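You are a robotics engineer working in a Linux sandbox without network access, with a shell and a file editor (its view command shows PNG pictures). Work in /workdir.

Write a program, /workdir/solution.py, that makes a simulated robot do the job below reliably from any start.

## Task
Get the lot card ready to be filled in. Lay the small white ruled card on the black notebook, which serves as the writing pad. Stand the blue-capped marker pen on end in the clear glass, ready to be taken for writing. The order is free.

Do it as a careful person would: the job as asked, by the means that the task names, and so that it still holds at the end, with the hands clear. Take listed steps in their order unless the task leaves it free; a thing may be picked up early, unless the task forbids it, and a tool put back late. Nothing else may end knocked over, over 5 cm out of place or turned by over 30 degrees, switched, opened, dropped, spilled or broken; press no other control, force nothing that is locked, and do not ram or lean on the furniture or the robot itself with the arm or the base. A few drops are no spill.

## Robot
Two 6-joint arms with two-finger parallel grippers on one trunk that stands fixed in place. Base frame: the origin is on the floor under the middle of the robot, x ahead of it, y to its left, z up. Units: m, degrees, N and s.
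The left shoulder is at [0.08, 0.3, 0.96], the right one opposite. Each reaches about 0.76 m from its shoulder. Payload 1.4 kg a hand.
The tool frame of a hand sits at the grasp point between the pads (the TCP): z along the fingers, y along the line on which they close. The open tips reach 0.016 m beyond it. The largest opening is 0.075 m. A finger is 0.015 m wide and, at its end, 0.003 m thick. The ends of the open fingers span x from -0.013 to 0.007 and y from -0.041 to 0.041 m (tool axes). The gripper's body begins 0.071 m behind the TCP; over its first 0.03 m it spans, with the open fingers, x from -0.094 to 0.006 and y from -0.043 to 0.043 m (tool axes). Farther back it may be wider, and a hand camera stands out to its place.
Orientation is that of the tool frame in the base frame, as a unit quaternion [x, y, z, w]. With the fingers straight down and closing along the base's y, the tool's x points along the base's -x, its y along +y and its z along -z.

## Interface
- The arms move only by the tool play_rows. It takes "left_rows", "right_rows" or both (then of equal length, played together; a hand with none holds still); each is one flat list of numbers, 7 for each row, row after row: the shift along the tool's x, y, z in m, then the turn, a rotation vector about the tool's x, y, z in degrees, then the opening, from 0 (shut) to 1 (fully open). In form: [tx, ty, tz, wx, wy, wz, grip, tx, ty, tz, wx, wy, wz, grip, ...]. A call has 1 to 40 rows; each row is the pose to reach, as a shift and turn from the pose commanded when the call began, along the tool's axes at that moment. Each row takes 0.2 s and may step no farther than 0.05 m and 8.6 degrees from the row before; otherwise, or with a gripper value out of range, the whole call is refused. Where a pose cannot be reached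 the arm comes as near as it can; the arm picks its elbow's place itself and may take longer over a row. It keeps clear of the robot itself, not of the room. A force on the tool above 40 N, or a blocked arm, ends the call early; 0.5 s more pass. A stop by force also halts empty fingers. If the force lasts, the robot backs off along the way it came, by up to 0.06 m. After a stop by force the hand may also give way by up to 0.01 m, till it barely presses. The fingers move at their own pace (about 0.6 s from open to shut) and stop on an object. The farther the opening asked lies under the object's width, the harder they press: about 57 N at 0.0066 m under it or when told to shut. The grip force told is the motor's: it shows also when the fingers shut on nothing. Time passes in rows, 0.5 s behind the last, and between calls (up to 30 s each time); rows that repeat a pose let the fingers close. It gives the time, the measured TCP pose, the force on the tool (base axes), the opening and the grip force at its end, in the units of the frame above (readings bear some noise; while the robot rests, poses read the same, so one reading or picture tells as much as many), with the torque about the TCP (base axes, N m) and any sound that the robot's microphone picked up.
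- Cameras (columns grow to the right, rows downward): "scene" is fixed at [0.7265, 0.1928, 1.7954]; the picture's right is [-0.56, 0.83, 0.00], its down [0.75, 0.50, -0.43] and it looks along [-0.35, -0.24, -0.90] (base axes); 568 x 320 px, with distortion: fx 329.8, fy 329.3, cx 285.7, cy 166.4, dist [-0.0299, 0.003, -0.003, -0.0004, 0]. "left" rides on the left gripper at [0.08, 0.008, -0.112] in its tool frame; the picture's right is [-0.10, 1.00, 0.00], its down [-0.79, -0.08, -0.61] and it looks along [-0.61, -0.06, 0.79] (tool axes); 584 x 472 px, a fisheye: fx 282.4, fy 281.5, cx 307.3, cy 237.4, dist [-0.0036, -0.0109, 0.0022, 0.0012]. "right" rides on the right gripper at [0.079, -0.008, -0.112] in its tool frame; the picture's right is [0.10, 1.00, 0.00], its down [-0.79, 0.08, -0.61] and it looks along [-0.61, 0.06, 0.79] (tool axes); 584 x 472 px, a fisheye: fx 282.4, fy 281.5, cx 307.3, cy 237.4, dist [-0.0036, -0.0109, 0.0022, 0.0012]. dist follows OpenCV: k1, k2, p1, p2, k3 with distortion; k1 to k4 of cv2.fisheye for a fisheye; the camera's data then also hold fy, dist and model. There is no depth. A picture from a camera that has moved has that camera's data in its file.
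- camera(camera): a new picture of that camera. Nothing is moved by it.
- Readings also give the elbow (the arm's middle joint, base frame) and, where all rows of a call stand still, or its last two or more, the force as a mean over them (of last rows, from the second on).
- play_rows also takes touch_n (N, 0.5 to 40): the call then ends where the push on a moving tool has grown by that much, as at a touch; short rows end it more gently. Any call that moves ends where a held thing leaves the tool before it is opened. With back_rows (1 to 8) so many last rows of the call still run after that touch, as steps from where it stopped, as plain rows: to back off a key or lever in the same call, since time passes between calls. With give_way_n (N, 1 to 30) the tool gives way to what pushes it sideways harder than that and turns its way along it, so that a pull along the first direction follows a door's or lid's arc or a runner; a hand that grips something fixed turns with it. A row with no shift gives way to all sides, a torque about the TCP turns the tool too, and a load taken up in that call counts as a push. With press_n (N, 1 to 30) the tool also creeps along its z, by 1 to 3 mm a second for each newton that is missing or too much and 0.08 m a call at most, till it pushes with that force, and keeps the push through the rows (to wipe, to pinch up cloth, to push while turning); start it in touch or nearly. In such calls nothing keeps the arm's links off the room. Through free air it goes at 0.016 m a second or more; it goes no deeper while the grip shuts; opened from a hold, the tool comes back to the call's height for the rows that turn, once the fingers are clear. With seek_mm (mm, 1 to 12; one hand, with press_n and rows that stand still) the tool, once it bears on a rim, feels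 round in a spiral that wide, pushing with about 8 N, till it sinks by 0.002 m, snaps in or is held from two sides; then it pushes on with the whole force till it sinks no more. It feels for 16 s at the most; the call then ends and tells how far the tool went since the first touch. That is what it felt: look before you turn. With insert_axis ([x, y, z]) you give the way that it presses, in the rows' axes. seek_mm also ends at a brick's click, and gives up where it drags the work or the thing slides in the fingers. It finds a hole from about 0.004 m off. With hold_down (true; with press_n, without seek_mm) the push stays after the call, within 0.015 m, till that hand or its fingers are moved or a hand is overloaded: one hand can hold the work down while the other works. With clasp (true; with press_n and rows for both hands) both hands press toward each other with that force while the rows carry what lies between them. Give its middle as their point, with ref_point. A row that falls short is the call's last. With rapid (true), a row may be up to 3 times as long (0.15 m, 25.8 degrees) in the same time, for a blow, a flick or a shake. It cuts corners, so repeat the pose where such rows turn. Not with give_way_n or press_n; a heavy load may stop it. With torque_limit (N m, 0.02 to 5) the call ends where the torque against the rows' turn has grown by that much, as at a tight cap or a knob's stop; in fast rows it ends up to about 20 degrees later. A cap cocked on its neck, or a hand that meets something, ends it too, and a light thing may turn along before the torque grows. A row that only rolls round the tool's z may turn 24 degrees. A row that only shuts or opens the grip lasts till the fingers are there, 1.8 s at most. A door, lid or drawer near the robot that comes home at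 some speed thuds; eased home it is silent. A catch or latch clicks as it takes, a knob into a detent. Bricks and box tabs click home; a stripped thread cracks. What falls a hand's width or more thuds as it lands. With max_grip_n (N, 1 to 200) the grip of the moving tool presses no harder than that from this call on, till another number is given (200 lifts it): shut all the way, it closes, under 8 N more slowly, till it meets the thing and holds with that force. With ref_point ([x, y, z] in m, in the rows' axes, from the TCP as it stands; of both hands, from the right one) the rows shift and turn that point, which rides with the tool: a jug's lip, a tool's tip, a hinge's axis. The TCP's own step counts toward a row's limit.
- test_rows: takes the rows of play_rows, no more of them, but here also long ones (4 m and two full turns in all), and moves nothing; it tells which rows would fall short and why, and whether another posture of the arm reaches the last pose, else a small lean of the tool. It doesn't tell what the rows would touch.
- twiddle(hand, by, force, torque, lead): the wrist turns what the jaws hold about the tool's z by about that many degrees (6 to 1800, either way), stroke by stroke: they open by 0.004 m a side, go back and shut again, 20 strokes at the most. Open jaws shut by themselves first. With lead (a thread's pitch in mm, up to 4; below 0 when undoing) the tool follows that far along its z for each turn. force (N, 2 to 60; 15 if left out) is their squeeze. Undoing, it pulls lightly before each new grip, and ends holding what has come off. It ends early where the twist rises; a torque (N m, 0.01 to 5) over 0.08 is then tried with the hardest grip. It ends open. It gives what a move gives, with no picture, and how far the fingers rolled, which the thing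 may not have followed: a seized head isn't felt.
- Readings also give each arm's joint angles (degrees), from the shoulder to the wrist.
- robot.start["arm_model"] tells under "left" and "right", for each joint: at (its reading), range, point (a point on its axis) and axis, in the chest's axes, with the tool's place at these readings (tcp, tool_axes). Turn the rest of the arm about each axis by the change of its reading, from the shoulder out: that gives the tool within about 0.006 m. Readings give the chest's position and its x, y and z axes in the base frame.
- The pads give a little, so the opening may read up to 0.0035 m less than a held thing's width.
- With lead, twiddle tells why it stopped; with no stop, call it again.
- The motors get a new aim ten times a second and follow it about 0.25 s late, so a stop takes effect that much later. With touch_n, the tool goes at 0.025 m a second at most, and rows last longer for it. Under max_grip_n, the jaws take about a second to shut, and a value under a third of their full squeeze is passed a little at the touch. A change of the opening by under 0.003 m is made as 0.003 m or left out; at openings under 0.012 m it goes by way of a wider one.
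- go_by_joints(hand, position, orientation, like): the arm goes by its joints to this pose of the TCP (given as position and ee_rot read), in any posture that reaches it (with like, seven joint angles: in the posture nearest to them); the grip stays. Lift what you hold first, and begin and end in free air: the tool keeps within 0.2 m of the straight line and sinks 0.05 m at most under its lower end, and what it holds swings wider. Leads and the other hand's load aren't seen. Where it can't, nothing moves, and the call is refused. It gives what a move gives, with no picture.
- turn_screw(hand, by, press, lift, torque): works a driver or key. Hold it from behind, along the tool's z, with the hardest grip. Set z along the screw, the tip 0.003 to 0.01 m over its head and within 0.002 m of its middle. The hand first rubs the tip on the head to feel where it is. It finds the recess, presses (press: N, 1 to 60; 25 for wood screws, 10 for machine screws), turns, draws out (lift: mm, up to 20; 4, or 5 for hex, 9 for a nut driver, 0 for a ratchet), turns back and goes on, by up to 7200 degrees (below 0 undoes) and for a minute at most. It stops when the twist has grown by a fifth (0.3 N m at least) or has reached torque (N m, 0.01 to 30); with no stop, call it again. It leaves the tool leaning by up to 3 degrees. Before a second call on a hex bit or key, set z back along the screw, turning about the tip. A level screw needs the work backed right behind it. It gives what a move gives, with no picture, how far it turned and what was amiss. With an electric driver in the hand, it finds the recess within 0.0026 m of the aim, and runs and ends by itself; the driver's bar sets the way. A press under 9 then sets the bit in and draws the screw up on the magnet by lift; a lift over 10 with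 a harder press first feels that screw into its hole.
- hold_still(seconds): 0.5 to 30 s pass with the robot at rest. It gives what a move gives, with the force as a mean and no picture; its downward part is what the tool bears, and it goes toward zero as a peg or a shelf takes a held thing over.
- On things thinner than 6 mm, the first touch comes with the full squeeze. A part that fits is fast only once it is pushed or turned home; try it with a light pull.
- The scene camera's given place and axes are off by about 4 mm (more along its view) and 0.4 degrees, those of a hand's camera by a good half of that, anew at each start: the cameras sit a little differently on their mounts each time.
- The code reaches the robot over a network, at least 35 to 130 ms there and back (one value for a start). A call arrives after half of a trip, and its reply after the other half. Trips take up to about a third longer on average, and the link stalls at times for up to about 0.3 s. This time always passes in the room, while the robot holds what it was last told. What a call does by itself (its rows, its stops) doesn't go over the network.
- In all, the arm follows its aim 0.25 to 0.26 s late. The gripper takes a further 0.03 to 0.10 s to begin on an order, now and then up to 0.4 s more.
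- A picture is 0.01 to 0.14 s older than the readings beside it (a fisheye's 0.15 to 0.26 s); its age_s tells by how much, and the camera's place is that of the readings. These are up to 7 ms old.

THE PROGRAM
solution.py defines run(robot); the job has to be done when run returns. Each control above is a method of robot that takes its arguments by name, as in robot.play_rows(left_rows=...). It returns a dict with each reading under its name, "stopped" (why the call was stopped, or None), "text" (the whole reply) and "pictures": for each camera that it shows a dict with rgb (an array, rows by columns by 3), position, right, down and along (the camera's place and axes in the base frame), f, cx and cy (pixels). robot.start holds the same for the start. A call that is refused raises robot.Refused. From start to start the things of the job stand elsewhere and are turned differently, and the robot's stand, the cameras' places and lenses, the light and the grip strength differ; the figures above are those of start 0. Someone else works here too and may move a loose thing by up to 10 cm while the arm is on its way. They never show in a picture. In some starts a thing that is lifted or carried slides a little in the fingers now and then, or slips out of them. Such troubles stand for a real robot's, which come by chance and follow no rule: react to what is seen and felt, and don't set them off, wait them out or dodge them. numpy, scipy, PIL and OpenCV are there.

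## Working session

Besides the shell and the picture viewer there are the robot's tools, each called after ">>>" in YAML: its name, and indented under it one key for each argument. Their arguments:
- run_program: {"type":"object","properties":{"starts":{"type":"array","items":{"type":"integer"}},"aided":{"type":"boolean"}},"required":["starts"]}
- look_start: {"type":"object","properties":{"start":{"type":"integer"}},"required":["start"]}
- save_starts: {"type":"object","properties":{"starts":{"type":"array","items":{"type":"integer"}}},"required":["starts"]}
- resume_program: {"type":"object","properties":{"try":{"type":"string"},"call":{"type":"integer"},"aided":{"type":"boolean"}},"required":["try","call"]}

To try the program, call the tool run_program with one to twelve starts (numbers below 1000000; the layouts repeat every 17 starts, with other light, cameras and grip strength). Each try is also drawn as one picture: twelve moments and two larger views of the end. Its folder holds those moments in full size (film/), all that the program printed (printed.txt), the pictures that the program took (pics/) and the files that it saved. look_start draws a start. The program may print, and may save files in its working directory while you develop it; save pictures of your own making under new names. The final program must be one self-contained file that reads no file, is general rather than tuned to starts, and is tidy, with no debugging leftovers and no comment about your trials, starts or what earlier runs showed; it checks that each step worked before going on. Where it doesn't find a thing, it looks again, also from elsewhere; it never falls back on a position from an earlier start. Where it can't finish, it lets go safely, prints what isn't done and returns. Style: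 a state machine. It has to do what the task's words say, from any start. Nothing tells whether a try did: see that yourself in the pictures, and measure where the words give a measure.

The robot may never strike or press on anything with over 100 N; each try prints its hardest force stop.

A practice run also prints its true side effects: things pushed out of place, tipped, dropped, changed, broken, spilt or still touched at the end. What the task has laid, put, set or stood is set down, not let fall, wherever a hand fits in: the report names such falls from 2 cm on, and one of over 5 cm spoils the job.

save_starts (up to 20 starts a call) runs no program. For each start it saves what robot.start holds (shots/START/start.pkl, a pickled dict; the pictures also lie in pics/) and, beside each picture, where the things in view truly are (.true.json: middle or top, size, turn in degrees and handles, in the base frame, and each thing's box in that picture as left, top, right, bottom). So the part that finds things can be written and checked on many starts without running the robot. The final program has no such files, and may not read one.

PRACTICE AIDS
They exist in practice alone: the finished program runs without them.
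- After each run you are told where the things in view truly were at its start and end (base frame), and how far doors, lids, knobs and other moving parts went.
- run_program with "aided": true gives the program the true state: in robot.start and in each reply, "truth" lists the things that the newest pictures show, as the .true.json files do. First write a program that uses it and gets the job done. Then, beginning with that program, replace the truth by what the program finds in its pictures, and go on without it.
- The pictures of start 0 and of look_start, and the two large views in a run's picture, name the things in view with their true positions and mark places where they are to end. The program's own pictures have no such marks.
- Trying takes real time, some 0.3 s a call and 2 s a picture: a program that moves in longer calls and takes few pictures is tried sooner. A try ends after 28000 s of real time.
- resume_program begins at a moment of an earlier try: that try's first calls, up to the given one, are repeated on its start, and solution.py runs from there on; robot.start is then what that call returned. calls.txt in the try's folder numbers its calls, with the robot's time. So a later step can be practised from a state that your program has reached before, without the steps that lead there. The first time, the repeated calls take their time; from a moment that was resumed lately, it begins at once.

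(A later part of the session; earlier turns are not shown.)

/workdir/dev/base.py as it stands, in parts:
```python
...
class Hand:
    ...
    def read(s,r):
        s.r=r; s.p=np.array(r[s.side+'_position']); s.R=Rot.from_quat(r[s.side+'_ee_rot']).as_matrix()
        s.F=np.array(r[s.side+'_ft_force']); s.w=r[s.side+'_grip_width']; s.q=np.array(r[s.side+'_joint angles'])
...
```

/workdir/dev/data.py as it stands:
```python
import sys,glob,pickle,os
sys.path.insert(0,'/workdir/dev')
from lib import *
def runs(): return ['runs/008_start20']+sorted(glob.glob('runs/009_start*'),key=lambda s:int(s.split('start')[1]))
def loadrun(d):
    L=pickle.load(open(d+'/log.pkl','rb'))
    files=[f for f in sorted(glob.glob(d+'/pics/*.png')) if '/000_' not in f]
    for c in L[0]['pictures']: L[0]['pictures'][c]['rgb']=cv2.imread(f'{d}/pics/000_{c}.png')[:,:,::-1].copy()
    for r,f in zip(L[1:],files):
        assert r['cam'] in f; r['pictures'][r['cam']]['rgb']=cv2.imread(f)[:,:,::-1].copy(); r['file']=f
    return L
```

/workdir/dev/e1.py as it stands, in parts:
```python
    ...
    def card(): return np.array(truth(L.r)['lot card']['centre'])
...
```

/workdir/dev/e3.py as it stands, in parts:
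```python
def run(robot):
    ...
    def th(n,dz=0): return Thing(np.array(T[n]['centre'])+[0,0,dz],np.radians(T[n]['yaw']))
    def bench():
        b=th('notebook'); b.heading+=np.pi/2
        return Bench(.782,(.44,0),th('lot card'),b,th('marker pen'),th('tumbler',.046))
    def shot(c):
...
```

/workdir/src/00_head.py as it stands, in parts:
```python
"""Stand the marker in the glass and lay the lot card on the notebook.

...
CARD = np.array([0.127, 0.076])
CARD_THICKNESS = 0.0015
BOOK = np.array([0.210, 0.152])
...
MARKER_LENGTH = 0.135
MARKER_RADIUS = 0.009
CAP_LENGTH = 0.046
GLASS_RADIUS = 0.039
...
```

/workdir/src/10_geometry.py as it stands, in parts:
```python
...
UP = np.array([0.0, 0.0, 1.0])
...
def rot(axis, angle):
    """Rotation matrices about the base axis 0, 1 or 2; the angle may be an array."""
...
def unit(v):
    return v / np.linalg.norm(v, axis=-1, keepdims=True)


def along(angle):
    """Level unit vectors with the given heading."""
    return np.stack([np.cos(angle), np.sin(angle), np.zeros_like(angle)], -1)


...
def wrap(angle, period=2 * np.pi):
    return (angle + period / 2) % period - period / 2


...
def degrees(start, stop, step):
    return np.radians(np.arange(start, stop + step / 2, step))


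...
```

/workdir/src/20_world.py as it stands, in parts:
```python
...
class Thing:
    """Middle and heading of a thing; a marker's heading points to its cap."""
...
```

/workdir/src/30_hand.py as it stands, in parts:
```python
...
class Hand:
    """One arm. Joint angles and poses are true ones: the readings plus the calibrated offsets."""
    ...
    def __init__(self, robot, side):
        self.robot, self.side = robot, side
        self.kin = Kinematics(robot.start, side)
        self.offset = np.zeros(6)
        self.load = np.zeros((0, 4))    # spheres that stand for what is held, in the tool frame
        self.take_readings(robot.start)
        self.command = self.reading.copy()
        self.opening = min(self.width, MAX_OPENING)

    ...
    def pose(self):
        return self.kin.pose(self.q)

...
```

View /workdir/v/a.png

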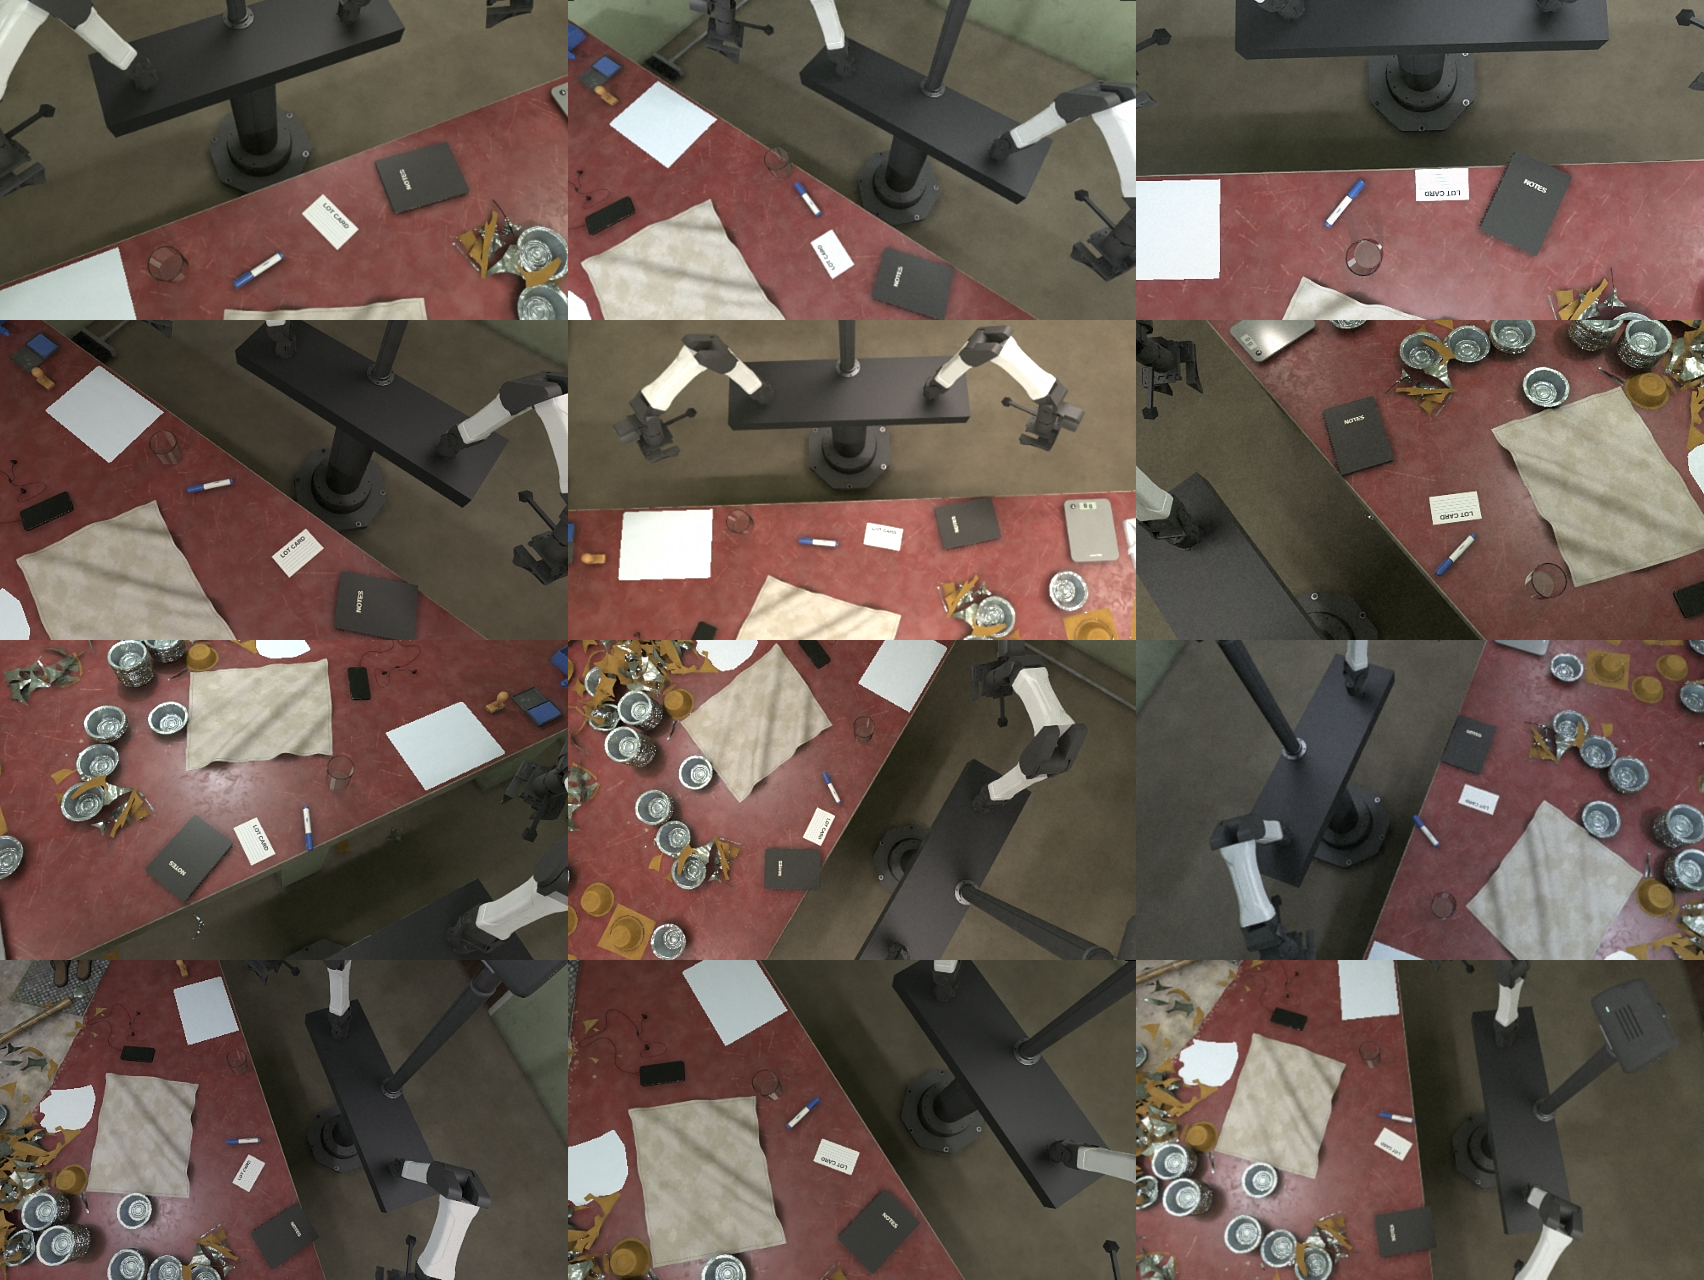

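View /workdir/v/b.png

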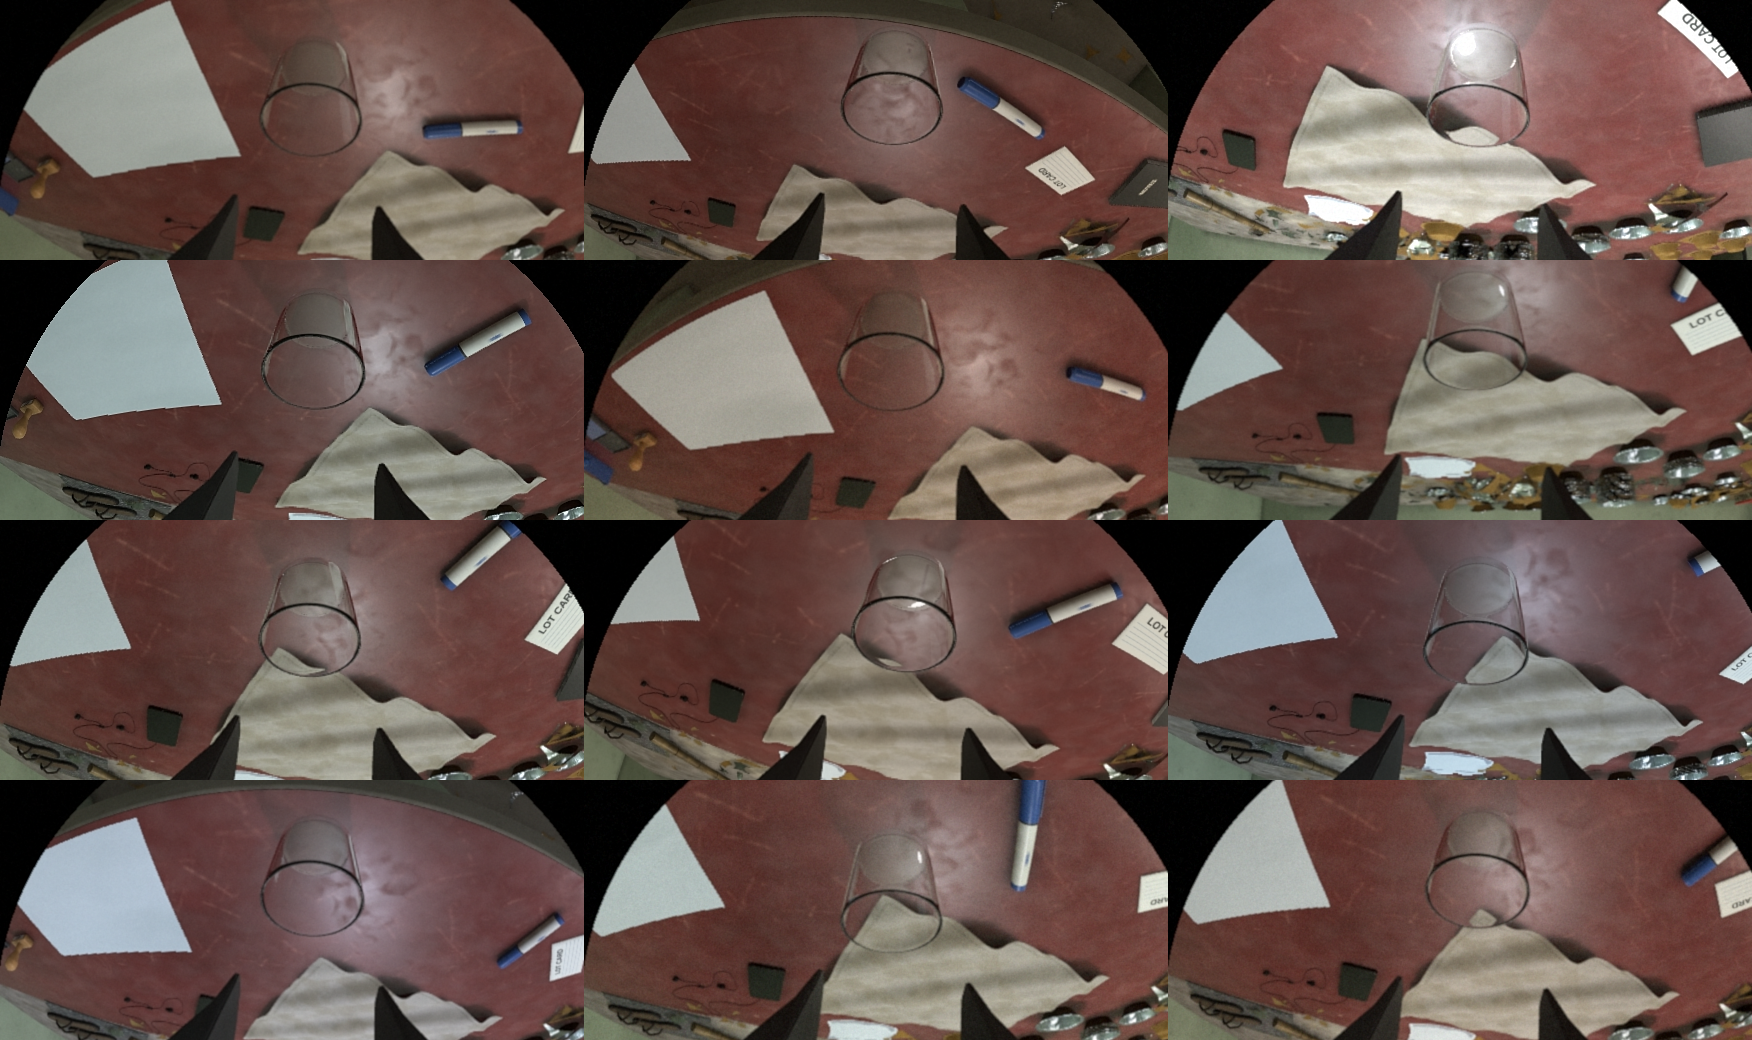

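```bash
cd /workdir && cat > src/25_vision.py <<'E'


# ---------------------------------------------------------------- seeing

# Weights on the logarithms of red, green and blue, scaled so that a clear edge has a step of one.
WHITE = np.array([0.0, 2.5, 0.0])
BLUE = np.array([-1.4, 0.0, 1.4])
RED = np.array([3.5, -3.5, 0.0])
BLACK = np.array([-3.5, 1.0, 0.0])
SHADE = np.array([-4.0, -3.0, 0.0])


class View:
    """A picture and the place of its camera."""

    def __init__(self, picture, hand=None):
        self.picture, self.hand = picture, hand
        self.colour = np.log(picture["rgb"].astype(np.float32) + 10)
        self.position = np.array(picture["position"])
        self.frame = Rotation.from_matrix(np.array([picture[k] for k in ("right", "down", "along")]).T).as_matrix()
        if hand is not None:
            self.reading = hand.reading.copy()
            p, frame = hand.kin.pose(self.reading)
            self.mount = (self.position - p) @ frame, frame.T @ self.frame
            self.position, self.frame = self.placed(hand.offset, hand.mount_error)

    def placed(self, offset, mount_error):
        """Place and axes of a hand's camera, given the errors of the joints and of its mount."""
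        p, frame = self.hand.kin.pose(self.reading + offset)
        tilt = Rotation.from_rotvec(mount_error[3:]).as_matrix()
        return p + frame @ (self.mount[0] + mount_error[:3]), frame @ tilt @ self.mount[1]

    def project(self, points):
        """Pixel columns and rows of points, and whether the camera can see them."""
        x, y, z = np.moveaxis((points - self.position) @ self.frame, -1, 0)
        k = self.picture["dist"]
        if self.picture["model"] == "fisheye":
            r = np.hypot(x, y) + 1e-9
            angle = np.arctan2(r, z)
            scale = angle * np.polyval([*k[::-1], 1], angle ** 2) / r
            a, b = x * scale, y * scale
            seen = (angle < 1.03) & (b < -0.18 + 1.1 * np.maximum(np.abs(a) - 0.28, 0))
        else:
            x, y = x / z, y / z
            r2 = x * x + y * y
            scale = np.polyval([k[4], k[1], k[0], 1], r2)
            a = x * scale + 2 * k[2] * x * y + k[3] * (r2 + 2 * x * x)
            b = y * scale + 2 * k[3] * x * y + k[2] * (r2 + 2 * y * y)
            seen = (z > 0) & (r2 < 3)
        u, v = self.picture["f"] * a + self.picture["cx"], self.picture["fy"] * b + self.picture["cy"]
        rows, columns = self.colour.shape[:2]
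        return u, v, seen & (u > 1) & (u < columns - 2) & (v > 1) & (v < rows - 2)

    def sample(self, points):
        """Colours at an array of points; NaN where they are out of view."""
        u, v, seen = self.project(points)
        colours = cv2.remap(self.colour, u.astype(np.float32), v.astype(np.float32), cv2.INTER_LINEAR)
        colours[~seen] = np.nan
        return colours

    def pixel_size(self, point):
        return np.linalg.norm(point - self.position) / self.picture["f"]


class TopView:
    """A level piece of a picture, as if seen from above."""

    def __init__(self, view, middle, reach, border, step):
        self.step, self.border = step, int(border / step) + 2
        nx, ny = (int(r / step) + self.border for r in np.broadcast_to(reach, 2))
        cells = np.mgrid[-nx:nx + 1, -ny:ny + 1, 0:1][..., 0]
        points = middle + np.moveaxis(cells, 0, -1) * step
        self.colour = view.sample(points)
        self.points = self.shifted(points, (0, 0))

    def shifted(self, image, shift):
        i, j = (self.border + int(round(s / self.step)) for s in shift[:2])
        return image[i:i + image.shape[0] - 2 * self.border, j:j + image.shape[1] - 2 * self.border]


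class Outline:
    """The outline of a thing as points with outward normals, each with the colour step across it."""

    def __init__(self, parts, probe, period):
        self.points, self.normals, self.weights = (np.vstack(x) for x in zip(*parts))
        self.probe, self.period = probe, period

    @staticmethod
    def side(a, b, count, colour):
        """Points on the line from a to b, which has the thing on its left."""
        a, b = np.r_[a, 0], np.r_[b, 0]
        points = a + (np.arange(count)[:, None] + 0.5) / count * (b - a)
        return points, np.tile(np.cross(unit(b - a), UP), (count, 1)), np.tile(colour, (count, 1))

    @classmethod
    def rectangle(cls, size, colour, probe):
        corners = Thing(np.zeros(3)).corners(size)[:, :2]
        return cls([cls.side(corners[i - 1], corners[i], 7 - 2 * (i % 2 == 0), colour) for i in range(4)], probe, np.pi)

    def search(self, view, middle, reach):
        """The best fit round a place, with the share of the outline that shows."""
        top = TopView(view, middle, reach, np.linalg.norm(self.points, axis=1).max() + self.probe, self.probe / 2.5)
        images = {tuple(w): (top.colour @ w).astype(np.float32) for w in np.unique(self.weights, axis=0)}
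        best, thing = -np.inf, None
        for heading in np.arange(0, self.period, np.radians(5)):
            points, probes = (x @ rot(2, heading).T for x in (self.points, self.probe * self.normals))
            score = 0
            for point, probe, weights in zip(points, probes, self.weights):
                image = images[tuple(weights)]
                score += np.fmin(np.fmax(top.shifted(image, point - probe) - top.shifted(image, point + probe), 0), 1.2)
            cell = np.unravel_index(score.argmax(), score.shape)
            if score[cell] > best:
                best, thing = score[cell], Thing(top.points[cell], heading)
        return thing

    def trace(self, view, thing, reach):
        """Where the edge truly runs near each point of the outline, and which points show it."""
        frame = rot(2, thing.heading)
        points, normals = thing.middle + self.points @ frame.T, self.normals @ frame.T
        return trace_edge(view, points, normals, self.weights, reach)

    def fit(self, view, thing):
        """Move a first guess onto the edges. Returns the thing and the share of the outline that fits."""
        slack = max(0.002, 0.8 * view.pixel_size(thing.middle))
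        for reach in (1.4 * self.probe, self.probe, self.probe):
            edge, found = self.trace(view, thing, reach)
            if found.sum() < 5:
                return thing, 0.0
            misfit = lambda x: self.misfit(edge, Thing(thing.middle + [x[0], x[1], 0], thing.heading + 15 * x[2]))
            x = least_squares(lambda x: np.r_[misfit(x)[found], 0.05 * x], np.zeros(3), loss="cauchy", f_scale=slack).x
            share = np.mean(found & (np.abs(misfit(x)) < 2 * slack))
            thing = Thing(thing.middle + [x[0], x[1], 0], thing.heading + 15 * x[2])
        return thing, share

    def misfit(self, edge, thing):
        return (((edge - thing.middle) @ rot(2, thing.heading) - self.points) * self.normals).sum(1)

    def find(self, view, middle, reach):
        return self.fit(view, self.search(view, middle, reach))


def trace_edge(view, points, normals, weights, reach):
    """Look along each normal for the steepest fall of the weighted colour."""
    step = view.pixel_size(points.mean(0)) / 3
    width = 6
    count = int(reach / step) + 1
    offsets = step * np.arange(-count - width, count + width + 1)
    colours = view.sample(points[:, None] + offsets[:, None] * normals[:, None])
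    profile = np.einsum("nkc,nc->nk", colours, weights)
    slope = np.nan_to_num(-gaussian_filter1d(profile, 2.5, order=1, truncate=2.4))[:, width - 1:1 - width]
    k, n = slope[:, 1:-1].argmax(1) + 1, np.arange(len(points))
    before, peak, after = slope[n, k - 1], slope[n, k], slope[n, k + 1]
    shift = np.clip(0.5 * (before - after) / np.minimum(before - 2 * peak + after, -1e-9), -1, 1)
    found = (profile[n, k - 1] - profile[n, k - 1 + 2 * width] > 0.5) & (peak > np.maximum(before, after))
    return points + (offsets[k + width - 1] + shift * step)[:, None] * normals, found


def marker_outline():
    end, r, neck = MARKER_LENGTH / 2, MARKER_RADIUS, MARKER_LENGTH / 2 - CAP_LENGTH
    side = Outline.side
    return Outline([side((end - 0.004, r), (neck + 0.004, r), 4, BLUE), side((neck + 0.004, -r), (end - 0.004, -r), 4, BLUE),
                    side((neck, r), (0.014 - end, r), 5, WHITE), side((0.014 - end, -r), (neck, -r), 5, WHITE),
                    side((end, -r / 2), (end, r / 2), 2, BLUE), side((-end, r / 2), (-end, -r / 2), 2, BLUE)],
                   0.008, 2 * np.pi)


CARD_OUTLINE = Outline.rectangle(CARD, WHITE, 0.008)
BOOK_OUTLINE = Outline.rectangle(BOOK, BLACK, 0.012)
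MARKER_OUTLINE = marker_outline()


def find_rim(view, middle, reach):
    """The glass's rim, which shows as a thin dark ring. Returns it with the strength of the ring."""
    pixel = view.pixel_size(middle)
    width, step = max(0.004, 1.6 * pixel), np.clip(pixel / 2, 0.001, 0.0015)
    top = TopView(view, middle, reach, GLASS_RADIUS + width, step)
    shade = cv2.GaussianBlur((top.colour @ SHADE).astype(np.float32), (3, 3), 0.7)
    score = 0
    spokes = along(degrees(0, 350, 10))
    for spoke in spokes:
        inner, ring, outer = (top.shifted(shade, spoke * (GLASS_RADIUS + d)) for d in (-width, 0, width))
        score += np.nan_to_num(np.clip(ring - np.maximum(inner, outer), -0.5, 1))
    cell = np.unravel_index(score.argmax(), score.shape)
    return Thing(top.points[cell]), score[cell] / len(spokes)


def find_edge(view, height, guess, reach, span):
    """The bench's front edge, where its red top ends, as x = a + b * y; None if too little of it shows."""
    y = np.linspace(*span, 40)
    points = np.c_[guess[0] + guess[1] * y, y, np.full(40, height)]
    edge, found = trace_edge(view, points, np.tile([-1.0, 0, 0], (40, 1)), np.tile(RED, (40, 1)), reach)
    x, y = edge[found, 0], edge[found, 1]
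    if len(x) < 10:
        return None
    i, j = np.triu_indices(len(x), 3)
    slopes = (x[j] - x[i]) / (y[j] - y[i])
    near = np.abs(x - x[i, None] - slopes[:, None] * (y - y[i, None])) < max(0.002, view.pixel_size(edge.mean(0)))
    near = near[near.sum(1).argmax()]
    return tuple(np.polyfit(y[near], x[near], 1)[::-1]) if near.sum() >= 10 else None
E
cat > dev/mod.py <<'E'
import sys,glob,types,time
sys.path.insert(0,'/workdir/dev')
from data import *
import numpy as np
src=''.join(open(f).read() for f in sorted(glob.glob('/workdir/src/*.py')))
M=types.ModuleType('M'); sys.modules['M']=M; exec(compile(src,'M','exec'),M.__dict__)
globals().update({k:v for k,v in M.__dict__.items() if not k.startswith('__')})
np.set_printoptions(precision=2,suppress=True,linewidth=200)
class FakeRobot:
    def __init__(s,start): s.start=start
def terr(th,o,per=180,add=0):
    return np.r_[(th.middle-o['centre'])[:2]*1000,(np.degrees(th.heading)-o['yaw']-add+per/2)%per-per/2]
E
sed -i 's/        self.offset = np.zeros(6)/        self.offset, self.mount_error = np.zeros(6), np.zeros(6)/' src/30_hand.py
cat > dev/t_scene.py <<'E'
from mod import *
for d in runs():
    L=loadrun(d)
    for r in (L[1],L[-1]):
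        T=r['all']; v=View(r['pictures']['scene']); t0=time.time()
        mid=lambda z: np.array([.58,0,.78+z]); reach=(.2,.55)
        c,sc=CARD_OUTLINE.find(v,mid(.0015),reach); b,sb=BOOK_OUTLINE.find(v,mid(.013),reach); m,sm=MARKER_OUTLINE.find(v,mid(.009),reach); t1=time.time()
        g,sg=find_rim(v,mid(.092),reach); e=find_edge(v,.78,(.45,0),.15,(-.45,.45))
        print(d[-7:],'c',terr(c,T['lot card']).round(),'%.2f'%sc,'b',terr(b,T['notebook'],180,90).round(),'%.2f'%sb,'m',terr(m,T['marker pen'],360).round(),'%.2f'%sm,'g',terr(g,T['tumbler'])[:2].round(),'%.2f'%sg,'e',np.array(e)*1000,'%.1f %.1f'%(t1-t0,time.time()-t1))
E
python dev/t_scene.py
```

```text
start20 c [-3. -5.  1.] 1.00 b [-6. -7.  0.] 0.62 m [ 1. -7.  0.] 1.00 g [-0. -9.] 0.63 e [441.14  -5.78] 0.2 0.1
start20 c [-3. -5.  1.] 1.00 b [-6. -7.  1.] 0.58 m [ 1. -7.  0.] 1.00 g [-0. -9.] 0.67 e [441.09  -5.58] 0.2 0.1
_start0 c [-5.  3. -0.] 1.00 b [-7.  4.  0.] 0.92 m [-4.  3. -1.] 1.00 g [-7.  2.] 0.27 e [439.64  -0.38] 0.2 0.0
_start0 c [-5.  3. -0.] 1.00 b [-7.  4.  1.] 0.92 m [-4.  3. -0.] 1.00 g [-7.  2.] 0.27 e [439.79  -0.07] 0.2 0.0
_start1 c [3. 3. 0.] 0.96 b [ 6.  6. -0.] 0.67 m [ 3. -0. -1.] 0.91 g [4. 0.] 0.62 e [447.84  -0.09] 0.2 0.1
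_start1 c [3. 3. 0.] 1.00 b [ 6.  6. -0.] 0.67 m [ 6. -3. -1.] 0.91 g [5. 0.] 0.67 e [447.83  -0.06] 0.2 0.1
_start2 c [ 1.  8. -0.] 1.00 b [ 2.  7. -0.] 0.88 m [ 0. 10. -1.] 1.00 g [-3. 11.] 0.68 e [446.18   6.06] 0.2 0.0
_start2 c [ 1.  8. -0.] 1.00 b [ 2.  7. -0.] 0.88 m [ 0. 10. -1.] 1.00 g [-3. 11.] 0.73 e [446.18   5.86] 0.2 0.0
_start4 c [-8. -9.  1.] 1.00 b [ -9. -13.   0.] 0.92 m [-5. -8. -0.] 1.00 g [-6. -7.] 0.48 e [437.6   -6.22] 0.2 0.0
_start4 c [-8. -9.  1.] 1.00 b [ -9. -13.   1.] 0.92 m [-5. -8. -0.] 1.00 g [-6. -7.] 0.48 e [437.68  -5.8 ] 0.2 0.0
_start5 c [ 4. -4.  0.] 1.00 b [ 3. -8. -0.] 0.79 m [ 5. -5. -0.] 1.00 g [ 0. -6.] 0.76 e [447.01   3.2 ] 0.2 0.0
_start5 c [ 4. -4.  1.] 1.00 b [ 3. -7. -0.] 0.79 m [ 5. -5. -0.] 1.00 g [ 0. -6.] 0.80 e [447.     2.76] 0.2 0.0
_start6 c [-9.  3.  0.] 1.00 b [-9.  4. -0.] 1.00 m [-7.  1. -1.] 0.91 g [-11.   3.] 0.67 e [435.04   3.57] 0.2 0.0
_start6 c [-9.  3.  0.] 1.00 b [-9.  4. -0.] 1.00 m [-7.  1. -1.] 0.91 g [-11.   3.] 0.71 e [435.01   3.48] 0.2 0.0
_start7 c [ -1. -10.   1.] 1.00 b [ -0. -12.  -1.] 0.83 m [ 1. -9. -0.] 1.00 g [ -2. -12.] 0.58 e [444.42  -2.35] 0.2 0.0
_start7 c [ -1. -10.   1.] 1.00 b [ -0. -12.  -0.] 0.88 m [ 1. -9. -0.] 1.00 g [ -2. -11.] 0.65 e [444.42  -2.4 ] 0.2 0.0
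start10 c [-9.  7. -0.] 1.00 b [-8.  6.  0.] 0.92 m [-9.  6. -0.] 0.91 g [-13.   5.] 0.31 e [435.82   4.61] 0.2 0.0
start10 c [-9.  7. -0.] 1.00 b [-8.  5.  0.] 0.92 m [-8.  5. -0.] 0.91 g [-12.   3.] 0.35 e [435.71   3.73] 0.2 0.0
start11 c [-7.  2. -0.] 1.00 b [-6.  5. -0.] 0.88 m [-8.  4. -0.] 1.00 g [-10.   3.] 0.69 e [438.2    3.15] 0.2 0.0
start11 c [-7.  2. -0.] 1.00 b [-6.  5. -0.] 0.83 m [-8.  4. -0.] 1.00 g [-10.   3.] 0.68 e [438.13   3.19] 0.2 0.0
start12 c [ 5. -2. -0.] 1.00 b [ 6.  1. -0.] 1.00 m [ 6. -4. -1.] 1.00 g [ 4. -3.] 0.54 e [499.8    2.66] 0.2 0.0
start12 c [ 6. -1. -1.] 1.00 b [ 6.  1. -0.] 1.00 m [ 6. -4. -1.] 1.00 g [ 4. -3.] 0.62 e [499.79   2.73] 0.2 0.0
start13 c [11.  3.  0.] 1.00 b [10.  3.  0.] 0.79 m [ 8.  6. -0.] 0.91 g [9. 4.] 0.38 e [456.78  -2.38] 0.2 0.0
start13 c [11.  3. -0.] 1.00 b [10.  3.  0.] 0.79 m [ 7.  6. -0.] 0.91 g [9. 4.] 0.45 e [456.97  -1.91] 0.2 0.0
start16 c [5. 5. 0.] 1.00 b [2. 4. 0.] 1.00 m [ 6.  6. -0.] 1.00 g [5. 3.] 0.71 e [450.32  -5.64] 0.2 0.0
start16 c [5. 5. 0.] 1.00 b [2. 4. 0.] 1.00 m [ 6.  6. -0.] 1.00 g [5. 3.] 0.75 e [450.23  -5.89] 0.2 0.0
```

```bash
cd /workdir && cat > src/27_calib.py <<'E'


def calibrate(views, edges, card, top, top_doubt):
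    """Fit the errors of an arm's joint readings and camera mount to several views of the card.

    Returns these errors, the height of the bench, the card and the misfit that is left (1 is usual)."""
    rays = [unit((edge - view.position) @ view.frame) for view, (edge, _) in zip(views, edges)]
    doubt = np.r_[np.full(6, np.radians(1.5)), np.full(3, 0.002), np.full(3, np.radians(0.25)),
                  0.006, 0.006, np.radians(0.7), top_doubt, np.full(6 * len(views), np.radians(0.2))]

    def card_at(x):
        return Thing(np.array([*(card.middle[:2] + x[12:14]), top + x[15] + CARD_THICKNESS]), card.heading + x[14])

    def residuals(scaled):
        x, parts = scaled * doubt, [scaled]
        guess = card_at(x)
        for view, ray, (_, found), slack in zip(views, rays, edges, x[16:].reshape(-1, 6)):
            position, frame = view.placed(x[:6] + slack, x[6:12])
            way = ray @ frame.T
            edge = position + way * (guess.middle[2] - position[2]) / way[:, 2:]
            parts.append(np.arcsinh(CARD_OUTLINE.misfit(edge, guess)[found] / 0.0004))
        return np.concatenate(parts)

    fit = least_squares(residuals, np.zeros(len(doubt)), max_nfev=30)
    x = fit.x * doubt
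    return x[:6], x[6:12], top + x[15], card_at(x), np.sqrt(np.mean(np.sort(fit.x[16:] ** 2)[-6:]))
E
cat > dev/t_cal.py <<'E'
from mod import *
for d in runs():
    L=loadrun(d); rob=FakeRobot(L[0]); top=.78
    v=View(L[1]['pictures']['scene']); card,_=CARD_OUTLINE.find(v,np.array([.58,0,.7815]),(.2,.55))
    for side,rs,td in (('left',L[2:6],.01),('right',L[6:10],.002)):
        h=Hand(rob,side); views=[];edges=[];sh=[]; t0=time.time()
        for r in rs:
            h.reading=r['q']; v=View(r['pictures'][side],h); c,s=CARD_OUTLINE.find(v,card.middle,.06); sh.append(s)
            if abs(wrap(c.heading-card.heading))>1.57: c.heading+=np.pi
            views.append(v); edges.append(CARD_OUTLINE.trace(v,c,.008))
        h.offset,h.mount_error,top,c,mis=calibrate(views,edges,card,top,td)
        print(d[-7:],side[0],np.array(sh),np.degrees(h.offset).round(1),'top %.1f'%(top*1000-782),'card',terr(c,r['all']['lot card']).round(1),'mis %.1f'%mis,'%.1fs'%(time.time()-t0),end=' ')
        if side=='left': print()
    r=L[10]; h.reading=r['q']; v=View(r['pictures'][side],h); m,s=MARKER_OUTLINE.find(v,np.r_[r['all']['marker pen']['centre'][:2],top+.009],.12)
    print('m',terr(m,r['all']['marker pen'],360).round(1),'%.2f'%s,end=' ')
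    r=L[11]; h.reading=r['q']; v=View(r['pictures'][side],h); m,s=find_rim(v,np.r_[r['all']['tumbler']['centre'][:2],top+.092],.12)
    print('g',terr(m,r['all']['tumbler'])[:2].round(1),'%.2f'%s)
E
python dev/t_cal.py
```

```text
start20 l [0.54 0.42 0.71 0.42] [ 1.2 -1.3  0.5 -2.1  1.5  0.9] top 4.1 card [ 9.1 -6.   0.5] mis 0.4 0.3s 
start20 r [1. 1. 1. 1.] [ 0.2 -0.8  0.8 -0.4  1.3  1.2] top 3.8 card [ 2.4 -2.8  1. ] mis 0.5 0.3s m [ 3.4 -3.7  0.8] 0.86 g [-5. -5.] 0.45
_start0 l [1.   0.75 1.   0.79] [ 0.1 -0.   0.2  0.4  0.4  0.4] top -0.3 card [-2.3  1.4 -0.3] mis 0.4 0.3s 
_start0 r [0.83 0.5  0.79 0.79] [ 0.2 -0.8  0.9 -1.5  0.2  0.5] top -0.3 card [4.7 3.1 0.4] mis 0.5 0.3s m [2.3 2.  0.3] 1.00 g [-9. -4.] 0.22
_start1 l [0.5  0.54 0.96 0.5 ] [-0.7  0.5 -0.1  1.5 -0.6 -0.8] top -2.0 card [-3.2  1.9  0.5] mis 0.5 0.3s 
_start1 r [1.  1.  1.  0.5] [-0.1  0.6 -0.1  0.8  1.   2.2] top -3.1 card [-2.5 -1.6  0.2] mis 0.9 0.3s m [-3.4 -7.2 -1.1] 1.00 g [-5. -4.] 0.45
_start2 l [0.79 0.79 1.   0.79] [-0.3 -0.5  0.4 -1.7  0.7  0.5] top 2.2 card [ 6.6  3.1 -0. ] mis 0.5 0.3s 
_start2 r [1.   0.79 1.   0.92] [ 0.7 -0.2  0.2 -0.8  1.5 -0.9] top 1.9 card [2.  0.9 0.4] mis 0.5 0.3s m [ 1.4 -2.9  0.2] 1.00 g [-2. -2.] 0.73
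_start4 l [1.   0.96 1.   0.75] [ 0.8 -0.   0.3  0.7  1.4  0.8] top -1.1 card [-4.3 -3.4  0.1] mis 0.5 0.3s 
_start4 r [1.   0.96 0.75 0.5 ] [ 0.4 -0.1  1.3 -0.8  1.1  2.4] top -0.9 card [-5.6 -5.4  0.5] mis 1.0 0.3s m [-4.1 -3.3  0.9] 1.00 g [-8. -1.] 0.85
_start5 l [0.5  0.5  0.5  0.67] [ 0.1  0.8  1.1 -0.2 -0.3 -0.9] top -5.4 card [-6.2 -3.3  1.3] mis 0.5 0.3s 
_start5 r [0.58 0.46 0.46 0.62] [-0.7  0.5 -0.4 -3.3 -1.8  3.7] top -3.9 card [15.5  1.6  0.6] mis 0.7 0.3s m [23.8  0.9  0.4] 0.91 g [14.  5.] 0.48
_start6 l [0.58 0.54 0.54 0.54] [ 1.   0.1  0.8  1.2  1.1 -3.6] top -1.6 card [-9.1 -2.3  1.2] mis 0.5 0.4s 
_start6 r [0.79 1.   0.79 0.58] [ 0.3 -0.1  0.6  0.1  1.5  2.4] top -0.7 card [-2.6  1.2  1. ] mis 0.4 0.3s m [-3.7 -2.6  1.4] 0.91 g [-7. -4.] 0.46
_start7 l [0.5  0.5  0.5  0.58] [ 0.7  1.5  0.8 -0.2  1.  -0. ] top -9.1 card [-6.5 -3.8  0.5] mis 0.6 0.3s 
_start7 r [0.88 0.67 0.79 0.46] [ 0.9  0.6  0.4 -2.3  3.  -1.4] top -7.9 card [ 5.9 -5.6  0.6] mis 0.4 0.2s m [ 8.3 -5.2 -0.2] 1.00 g [ 6. -5.] 0.73
start10 l [0.5  0.46 0.5  0.5 ] [ 0.2 -0.3  1.   0.9  1.2 -2.2] top 0.4 card [-7.8  2.2  0.3] mis 0.4 0.3s 
start10 r [0.62 0.67 0.46 0.5 ] [ 0.  -1.2  0.5  4.5  0.1  0.6] top -1.0 card [ 1.3 14.4 -0.3] mis 2.0 0.4s m [-12.6   5.2  -2.3] 0.45 g [-14.  -2.] 0.31
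start11 l [0.75 0.58 1.   0.46] [ 0.6 -1.3  0.5 -1.5  2.   0.2] top 4.8 card [ 8.2  1.  -0.4] mis 0.5 0.3s 
start11 r [0.79 0.79 0.62 0.79] [ 0.7 -0.7  0.9  0.7  1.6  0.5] top 4.3 card [-4.7  0.   0.3] mis 0.5 0.3s m [-5.9 -3.5  1.1] 0.59 g [-11.  -3.] 0.39
start12 l [1.   0.92 1.   1.  ] [ 0.2 -0.3  0.  -0.6  0.3 -1.3] top 4.3 card [ 3.4 -1.2 -0.4] mis 0.5 0.3s 
start12 r [0.67 0.   0.   0.  ] [-2.8 -3.5  1.8  1.5 -1.   0.5] top 4.4 card [ 18.  -55.5  -1.6] mis 0.8 0.4s m [ 16.  -19.3  -1.9] 0.68 g [ 56. -44.] 0.14
start13 l [0.62 0.5  0.71 0.5 ] [-0.5 -0.1 -0.4 -3.2 -0.5  2.6] top 0.5 card [15.7  1.  -0.1] mis 0.6 0.3s 
start13 r [1.   1.   1.   0.88] [ 0.2  0.3 -0.3 -0.7  0.7 -0.4] top 0.1 card [ 3.2 -0.2 -0.3] mis 0.5 0.3s m [ 4.8 -1.6 -0.1] 0.95 g [-1. -3.] 0.56
start16 l [1.   0.92 1.   0.67] [-1.3  0.3  0.9 -0.9 -0.7  3.5] top -4.7 card [1.8 3.2 0.1] mis 0.7 0.3s 
start16 r [0.5  0.58 0.58 0.5 ] [ 0.   1.6 -0.1  1.5  3.1 -2.2] top -4.8 card [-4.7 -6.2  0.3] mis 0.9 0.3s m [-7.1 -9.4 -2. ] 0.95 g [-12. -18.] 0.47
```

```bash
cd /workdir && cat > src/27_calib.py <<'E'


def calibrate(views, sightings, card, top, top_doubt):
    """Fit the errors of an arm's joint readings and camera mount to several views of the card.

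    Returns these errors, the height of the bench, the card and the misfit that is left (1 is usual)."""
    doubt = np.r_[np.full(6, np.radians(1.5)), np.full(3, 0.002), np.full(3, np.radians(0.25)),
                  0.006, 0.006, np.radians(0.7), top_doubt, 0.0005, np.full(6 * len(views), np.radians(0.2))]

    def unpack(scaled):
        x = scaled * doubt
        middle = np.r_[card.middle[:2] + x[12:14], top + x[15] + CARD_THICKNESS]
        places = [view.placed(x[:6] + slack, x[6:12]) for view, slack in zip(views, x[17:].reshape(-1, 6))]
        return Thing(middle, card.heading + x[14]), places, x[16]

    def residuals(scaled):
        guess, places, blur = unpack(scaled)
        parts = [scaled]
        for (position, frame), (ray, found) in zip(places, rays):
            way = ray @ frame.T
            edge = position + way * (guess.middle[2] - position[2]) / way[:, 2:]
            parts.append(np.arcsinh((CARD_OUTLINE.misfit(edge, guess)[found] - blur) / 0.0003))
        return np.concatenate(parts)

    scaled = np.zeros(len(doubt))
    for reach in (0.016, 0.008, 0.003):
        edges = [CARD_OUTLINE.trace(view, seen, reach) for view, seen in zip(views, sightings)]
        rays = [(unit((edge - view.position) @ view.frame), found) for view, (edge, found) in zip(views, edges)]
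        fit = least_squares(residuals, scaled, max_nfev=20)
        scaled = fit.x
        guess, places, _ = unpack(scaled)
        sightings = [guess] * len(views)
        for view, place in zip(views, places):
            view.position, view.frame = place
    x = scaled * doubt
    print([int(f.sum()) for _,f in rays], 'rms %.2f blur %.2f' % (np.sqrt(np.mean(fit.fun[len(doubt):]**2)), x[16]*1000), end=' ')
    return x[:6], x[6:12], top + x[15], guess, np.sqrt(np.mean(np.sort(scaled[17:] ** 2)[-6:]))
E
sed -i 's/edges.append(CARD_OUTLINE.trace(v,c,.008))/edges.append(c)/; s/side\[0\],np.array(sh),/side[0],/' dev/t_cal.py
python dev/t_cal.py
```

```text
[24, 24, 24, 24] rms 0.50 blur 0.21 start20 l [ 1.1 -1.7  0.7 -2.1  1.4  0.9] top 5.6 card [10.  -5.8  0.4] mis 0.6 0.6s 
[24, 24, 24, 24] rms 0.45 blur 0.39 start20 r [ 0.3 -1.2  0.9  0.   1.5  1.4] top 4.8 card [ 1.1 -2.9  0.9] mis 0.5 0.5s m [ 2.5 -3.   0.7] 0.68 g [-6. -4.] 0.64
[24, 21, 24, 18] rms 0.56 blur 0.11 _start0 l [ 0.1 -0.1  0.3  0.3  0.4  0.4] top -0.7 card [-1.9  0.9 -0.2] mis 0.5 0.7s 
[24, 23, 24, 24] rms 0.58 blur 0.15 _start0 r [-0.  -0.9  1.2 -1.7  0.   0.1] top -0.7 card [5.7 2.  0.6] mis 0.4 0.5s m [2.6 1.2 0.5] 1.00 g [-5.  1.] 0.22
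[24, 19, 24, 19] rms 0.56 blur 0.28 _start1 l [-0.5  0.3 -0.6  2.1 -0.5 -0.4] top -0.1 card [-2.7 -0.8  0.8] mis 0.5 0.6s 
[24, 24, 24, 21] rms 0.52 blur 0.56 _start1 r [0.2 0.1 0.1 1.1 1.5 2.6] top -1.7 card [-2.9 -0.9  0. ] mis 0.9 0.5s m [-4.2 -6.5 -1. ] 1.00 g [-5. -2.] 0.58
[24, 24, 24, 24] rms 0.41 blur 0.47 _start2 l [-0.  -0.6  0.6 -1.6  1.   0.9] top 0.1 card [5.4 2.5 0.1] mis 0.5 0.6s 
[24, 24, 24, 22] rms 0.51 blur 0.44 _start2 r [ 0.7 -0.1  0.  -0.9  1.4 -0.9] top -0.0 card [3.5 2.5 0.4] mis 0.5 0.5s m [ 3.2 -2.2  0.1] 1.00 g [ 0. -2.] 0.89
[24, 23, 24, 18] rms 0.58 blur -0.05 _start4 l [0.6 0.2 0.3 0.5 1.3 0.6] top -2.4 card [-4.1 -3.1 -0. ] mis 0.5 0.7s 
[24, 23, 24, 22] rms 0.50 blur 0.95 _start4 r [ 0.5 -0.3  1.2 -0.6  1.6  2.4] top -1.8 card [-3.2 -4.1  0.5] mis 0.8 0.6s m [-2.4 -4.5 -2. ] 0.82 g [-8. -2.] 0.96
[24, 23, 24, 24] rms 0.50 blur 0.48 _start5 l [-0.3  0.7 -0.3  1.5 -0.8 -1.7] top -0.8 card [-4.1 -1.3  0.8] mis 0.8 0.6s 
[24, 24, 24, 24] rms 0.47 blur 0.34 _start5 r [-0.6 -0.1 -0.5 -3.2 -1.7  3.9] top 0.8 card [18.3  2.5  0.7] mis 0.8 0.6s m [25.8  0.8  0.3] 0.91 g [15.  4.] 0.50
[24, 7, 23, 20] rms 0.46 blur 0.47 _start6 l [ 0.7  0.3 -0.7  2.2  0.9 -3.8] top -1.6 card [-8.  -3.9  1.2] mis 1.3 0.8s 
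[24, 24, 24, 20] rms 0.41 blur 0.28 _start6 r [ 0.2 -0.3  0.8  0.2  1.3  2.4] top -1.2 card [-3.7  0.8  1. ] mis 0.4 0.6s m [-5.3 -2.6  1.3] 0.91 g [-8. -4.] 0.67
[24, 18, 24, 19] rms 0.58 blur 0.21 _start7 l [ 0.6  0.5 -0.4  1.9  0.9 -0.1] top 2.4 card [-7.1 -3.7  0.5] mis 0.6 0.6s 
[24, 24, 24, 22] rms 0.39 blur 0.34 _start7 r [ 0.9 -0.8  0.6 -1.2  3.1 -1.4] top 2.0 card [ 4.6 -6.8  0.6] mis 0.6 0.5s m [ 6.1 -5.9  0.3] 0.95 g [ 3. -5.] 0.81
[24, 24, 24, 21] rms 0.51 blur 0.43 start10 l [-0.  -0.3  0.9  1.2  0.6 -2.3] top -1.2 card [-7.2  2.4  0.2] mis 0.6 0.6s 
[24, 24, 24, 17] rms 0.56 blur 0.64 start10 r [-0.6  0.7  0.1  3.5 -1.2 -0.4] top -1.7 card [-12.5   1.4   0.3] mis 0.8 0.7s m [-13.7  -3.9  -0.1] 0.82 g [-19.  -5.] 0.46
[24, 24, 24, 23] rms 0.43 blur 0.07 start11 l [ 0.5 -1.   0.7 -1.9  1.8 -0.1] top 0.9 card [ 8.5  1.6 -0.5] mis 0.6 0.5s 
[24, 24, 24, 24] rms 0.47 blur 0.40 start11 r [ 0.7 -0.4  0.6  0.6  1.7  0.3] top 0.7 card [-2.7  0.8  0.4] mis 0.5 0.6s m [-4.8 -3.   1.1] 0.55 g [-9. -3.] 0.65
[24, 22, 24, 24] rms 0.49 blur 0.39 start12 l [ 0.2 -0.4  0.1 -0.5  0.4 -1.3] top 3.3 card [ 3.7 -1.2 -0.4] mis 0.5 0.6s 
[12, 2, 0, 0] rms 0.52 blur -0.13 start12 r [-1.8  1.1  0.3  0.1 -0.8  1.1] top 3.6 card [ -3.8 -66.2  -1.7] mis 0.8 0.7s m [  2.8 -10.   -1.9] 0.77 g [ 20. -17.] 0.35
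[24, 24, 24, 24] rms 0.50 blur 0.44 start13 l [-0.7 -0.5  0.5 -4.1 -1.1  2.5] top -2.7 card [17.9  0.3 -0.2] mis 0.6 0.7s 
[24, 24, 24, 21] rms 0.54 blur 0.72 start13 r [ 0.2  0.4 -0.1 -1.2  0.4 -0.3] top -2.5 card [ 5.3  1.8 -0.4] mis 0.5 0.7s m [ 5.5 -0.  -0.3] 0.95 g [ 1. -2.] 0.79
[24, 23, 24, 21] rms 0.78 blur -0.02 start16 l [-1.3  0.1  0.9 -0.9 -0.8  3.6] top -4.4 card [1.7 2.8 0.1] mis 0.7 0.7s 
[24, 24, 24, 18] rms 0.67 blur 0.22 start16 r [ 0.3  1.5 -0.6  2.5  3.4 -1.5] top -4.4 card [-7.  -4.6 -0.1] mis 0.9 0.6s m [-9.  -7.3 -2.5] 0.95 g [-13. -14.] 0.63
```

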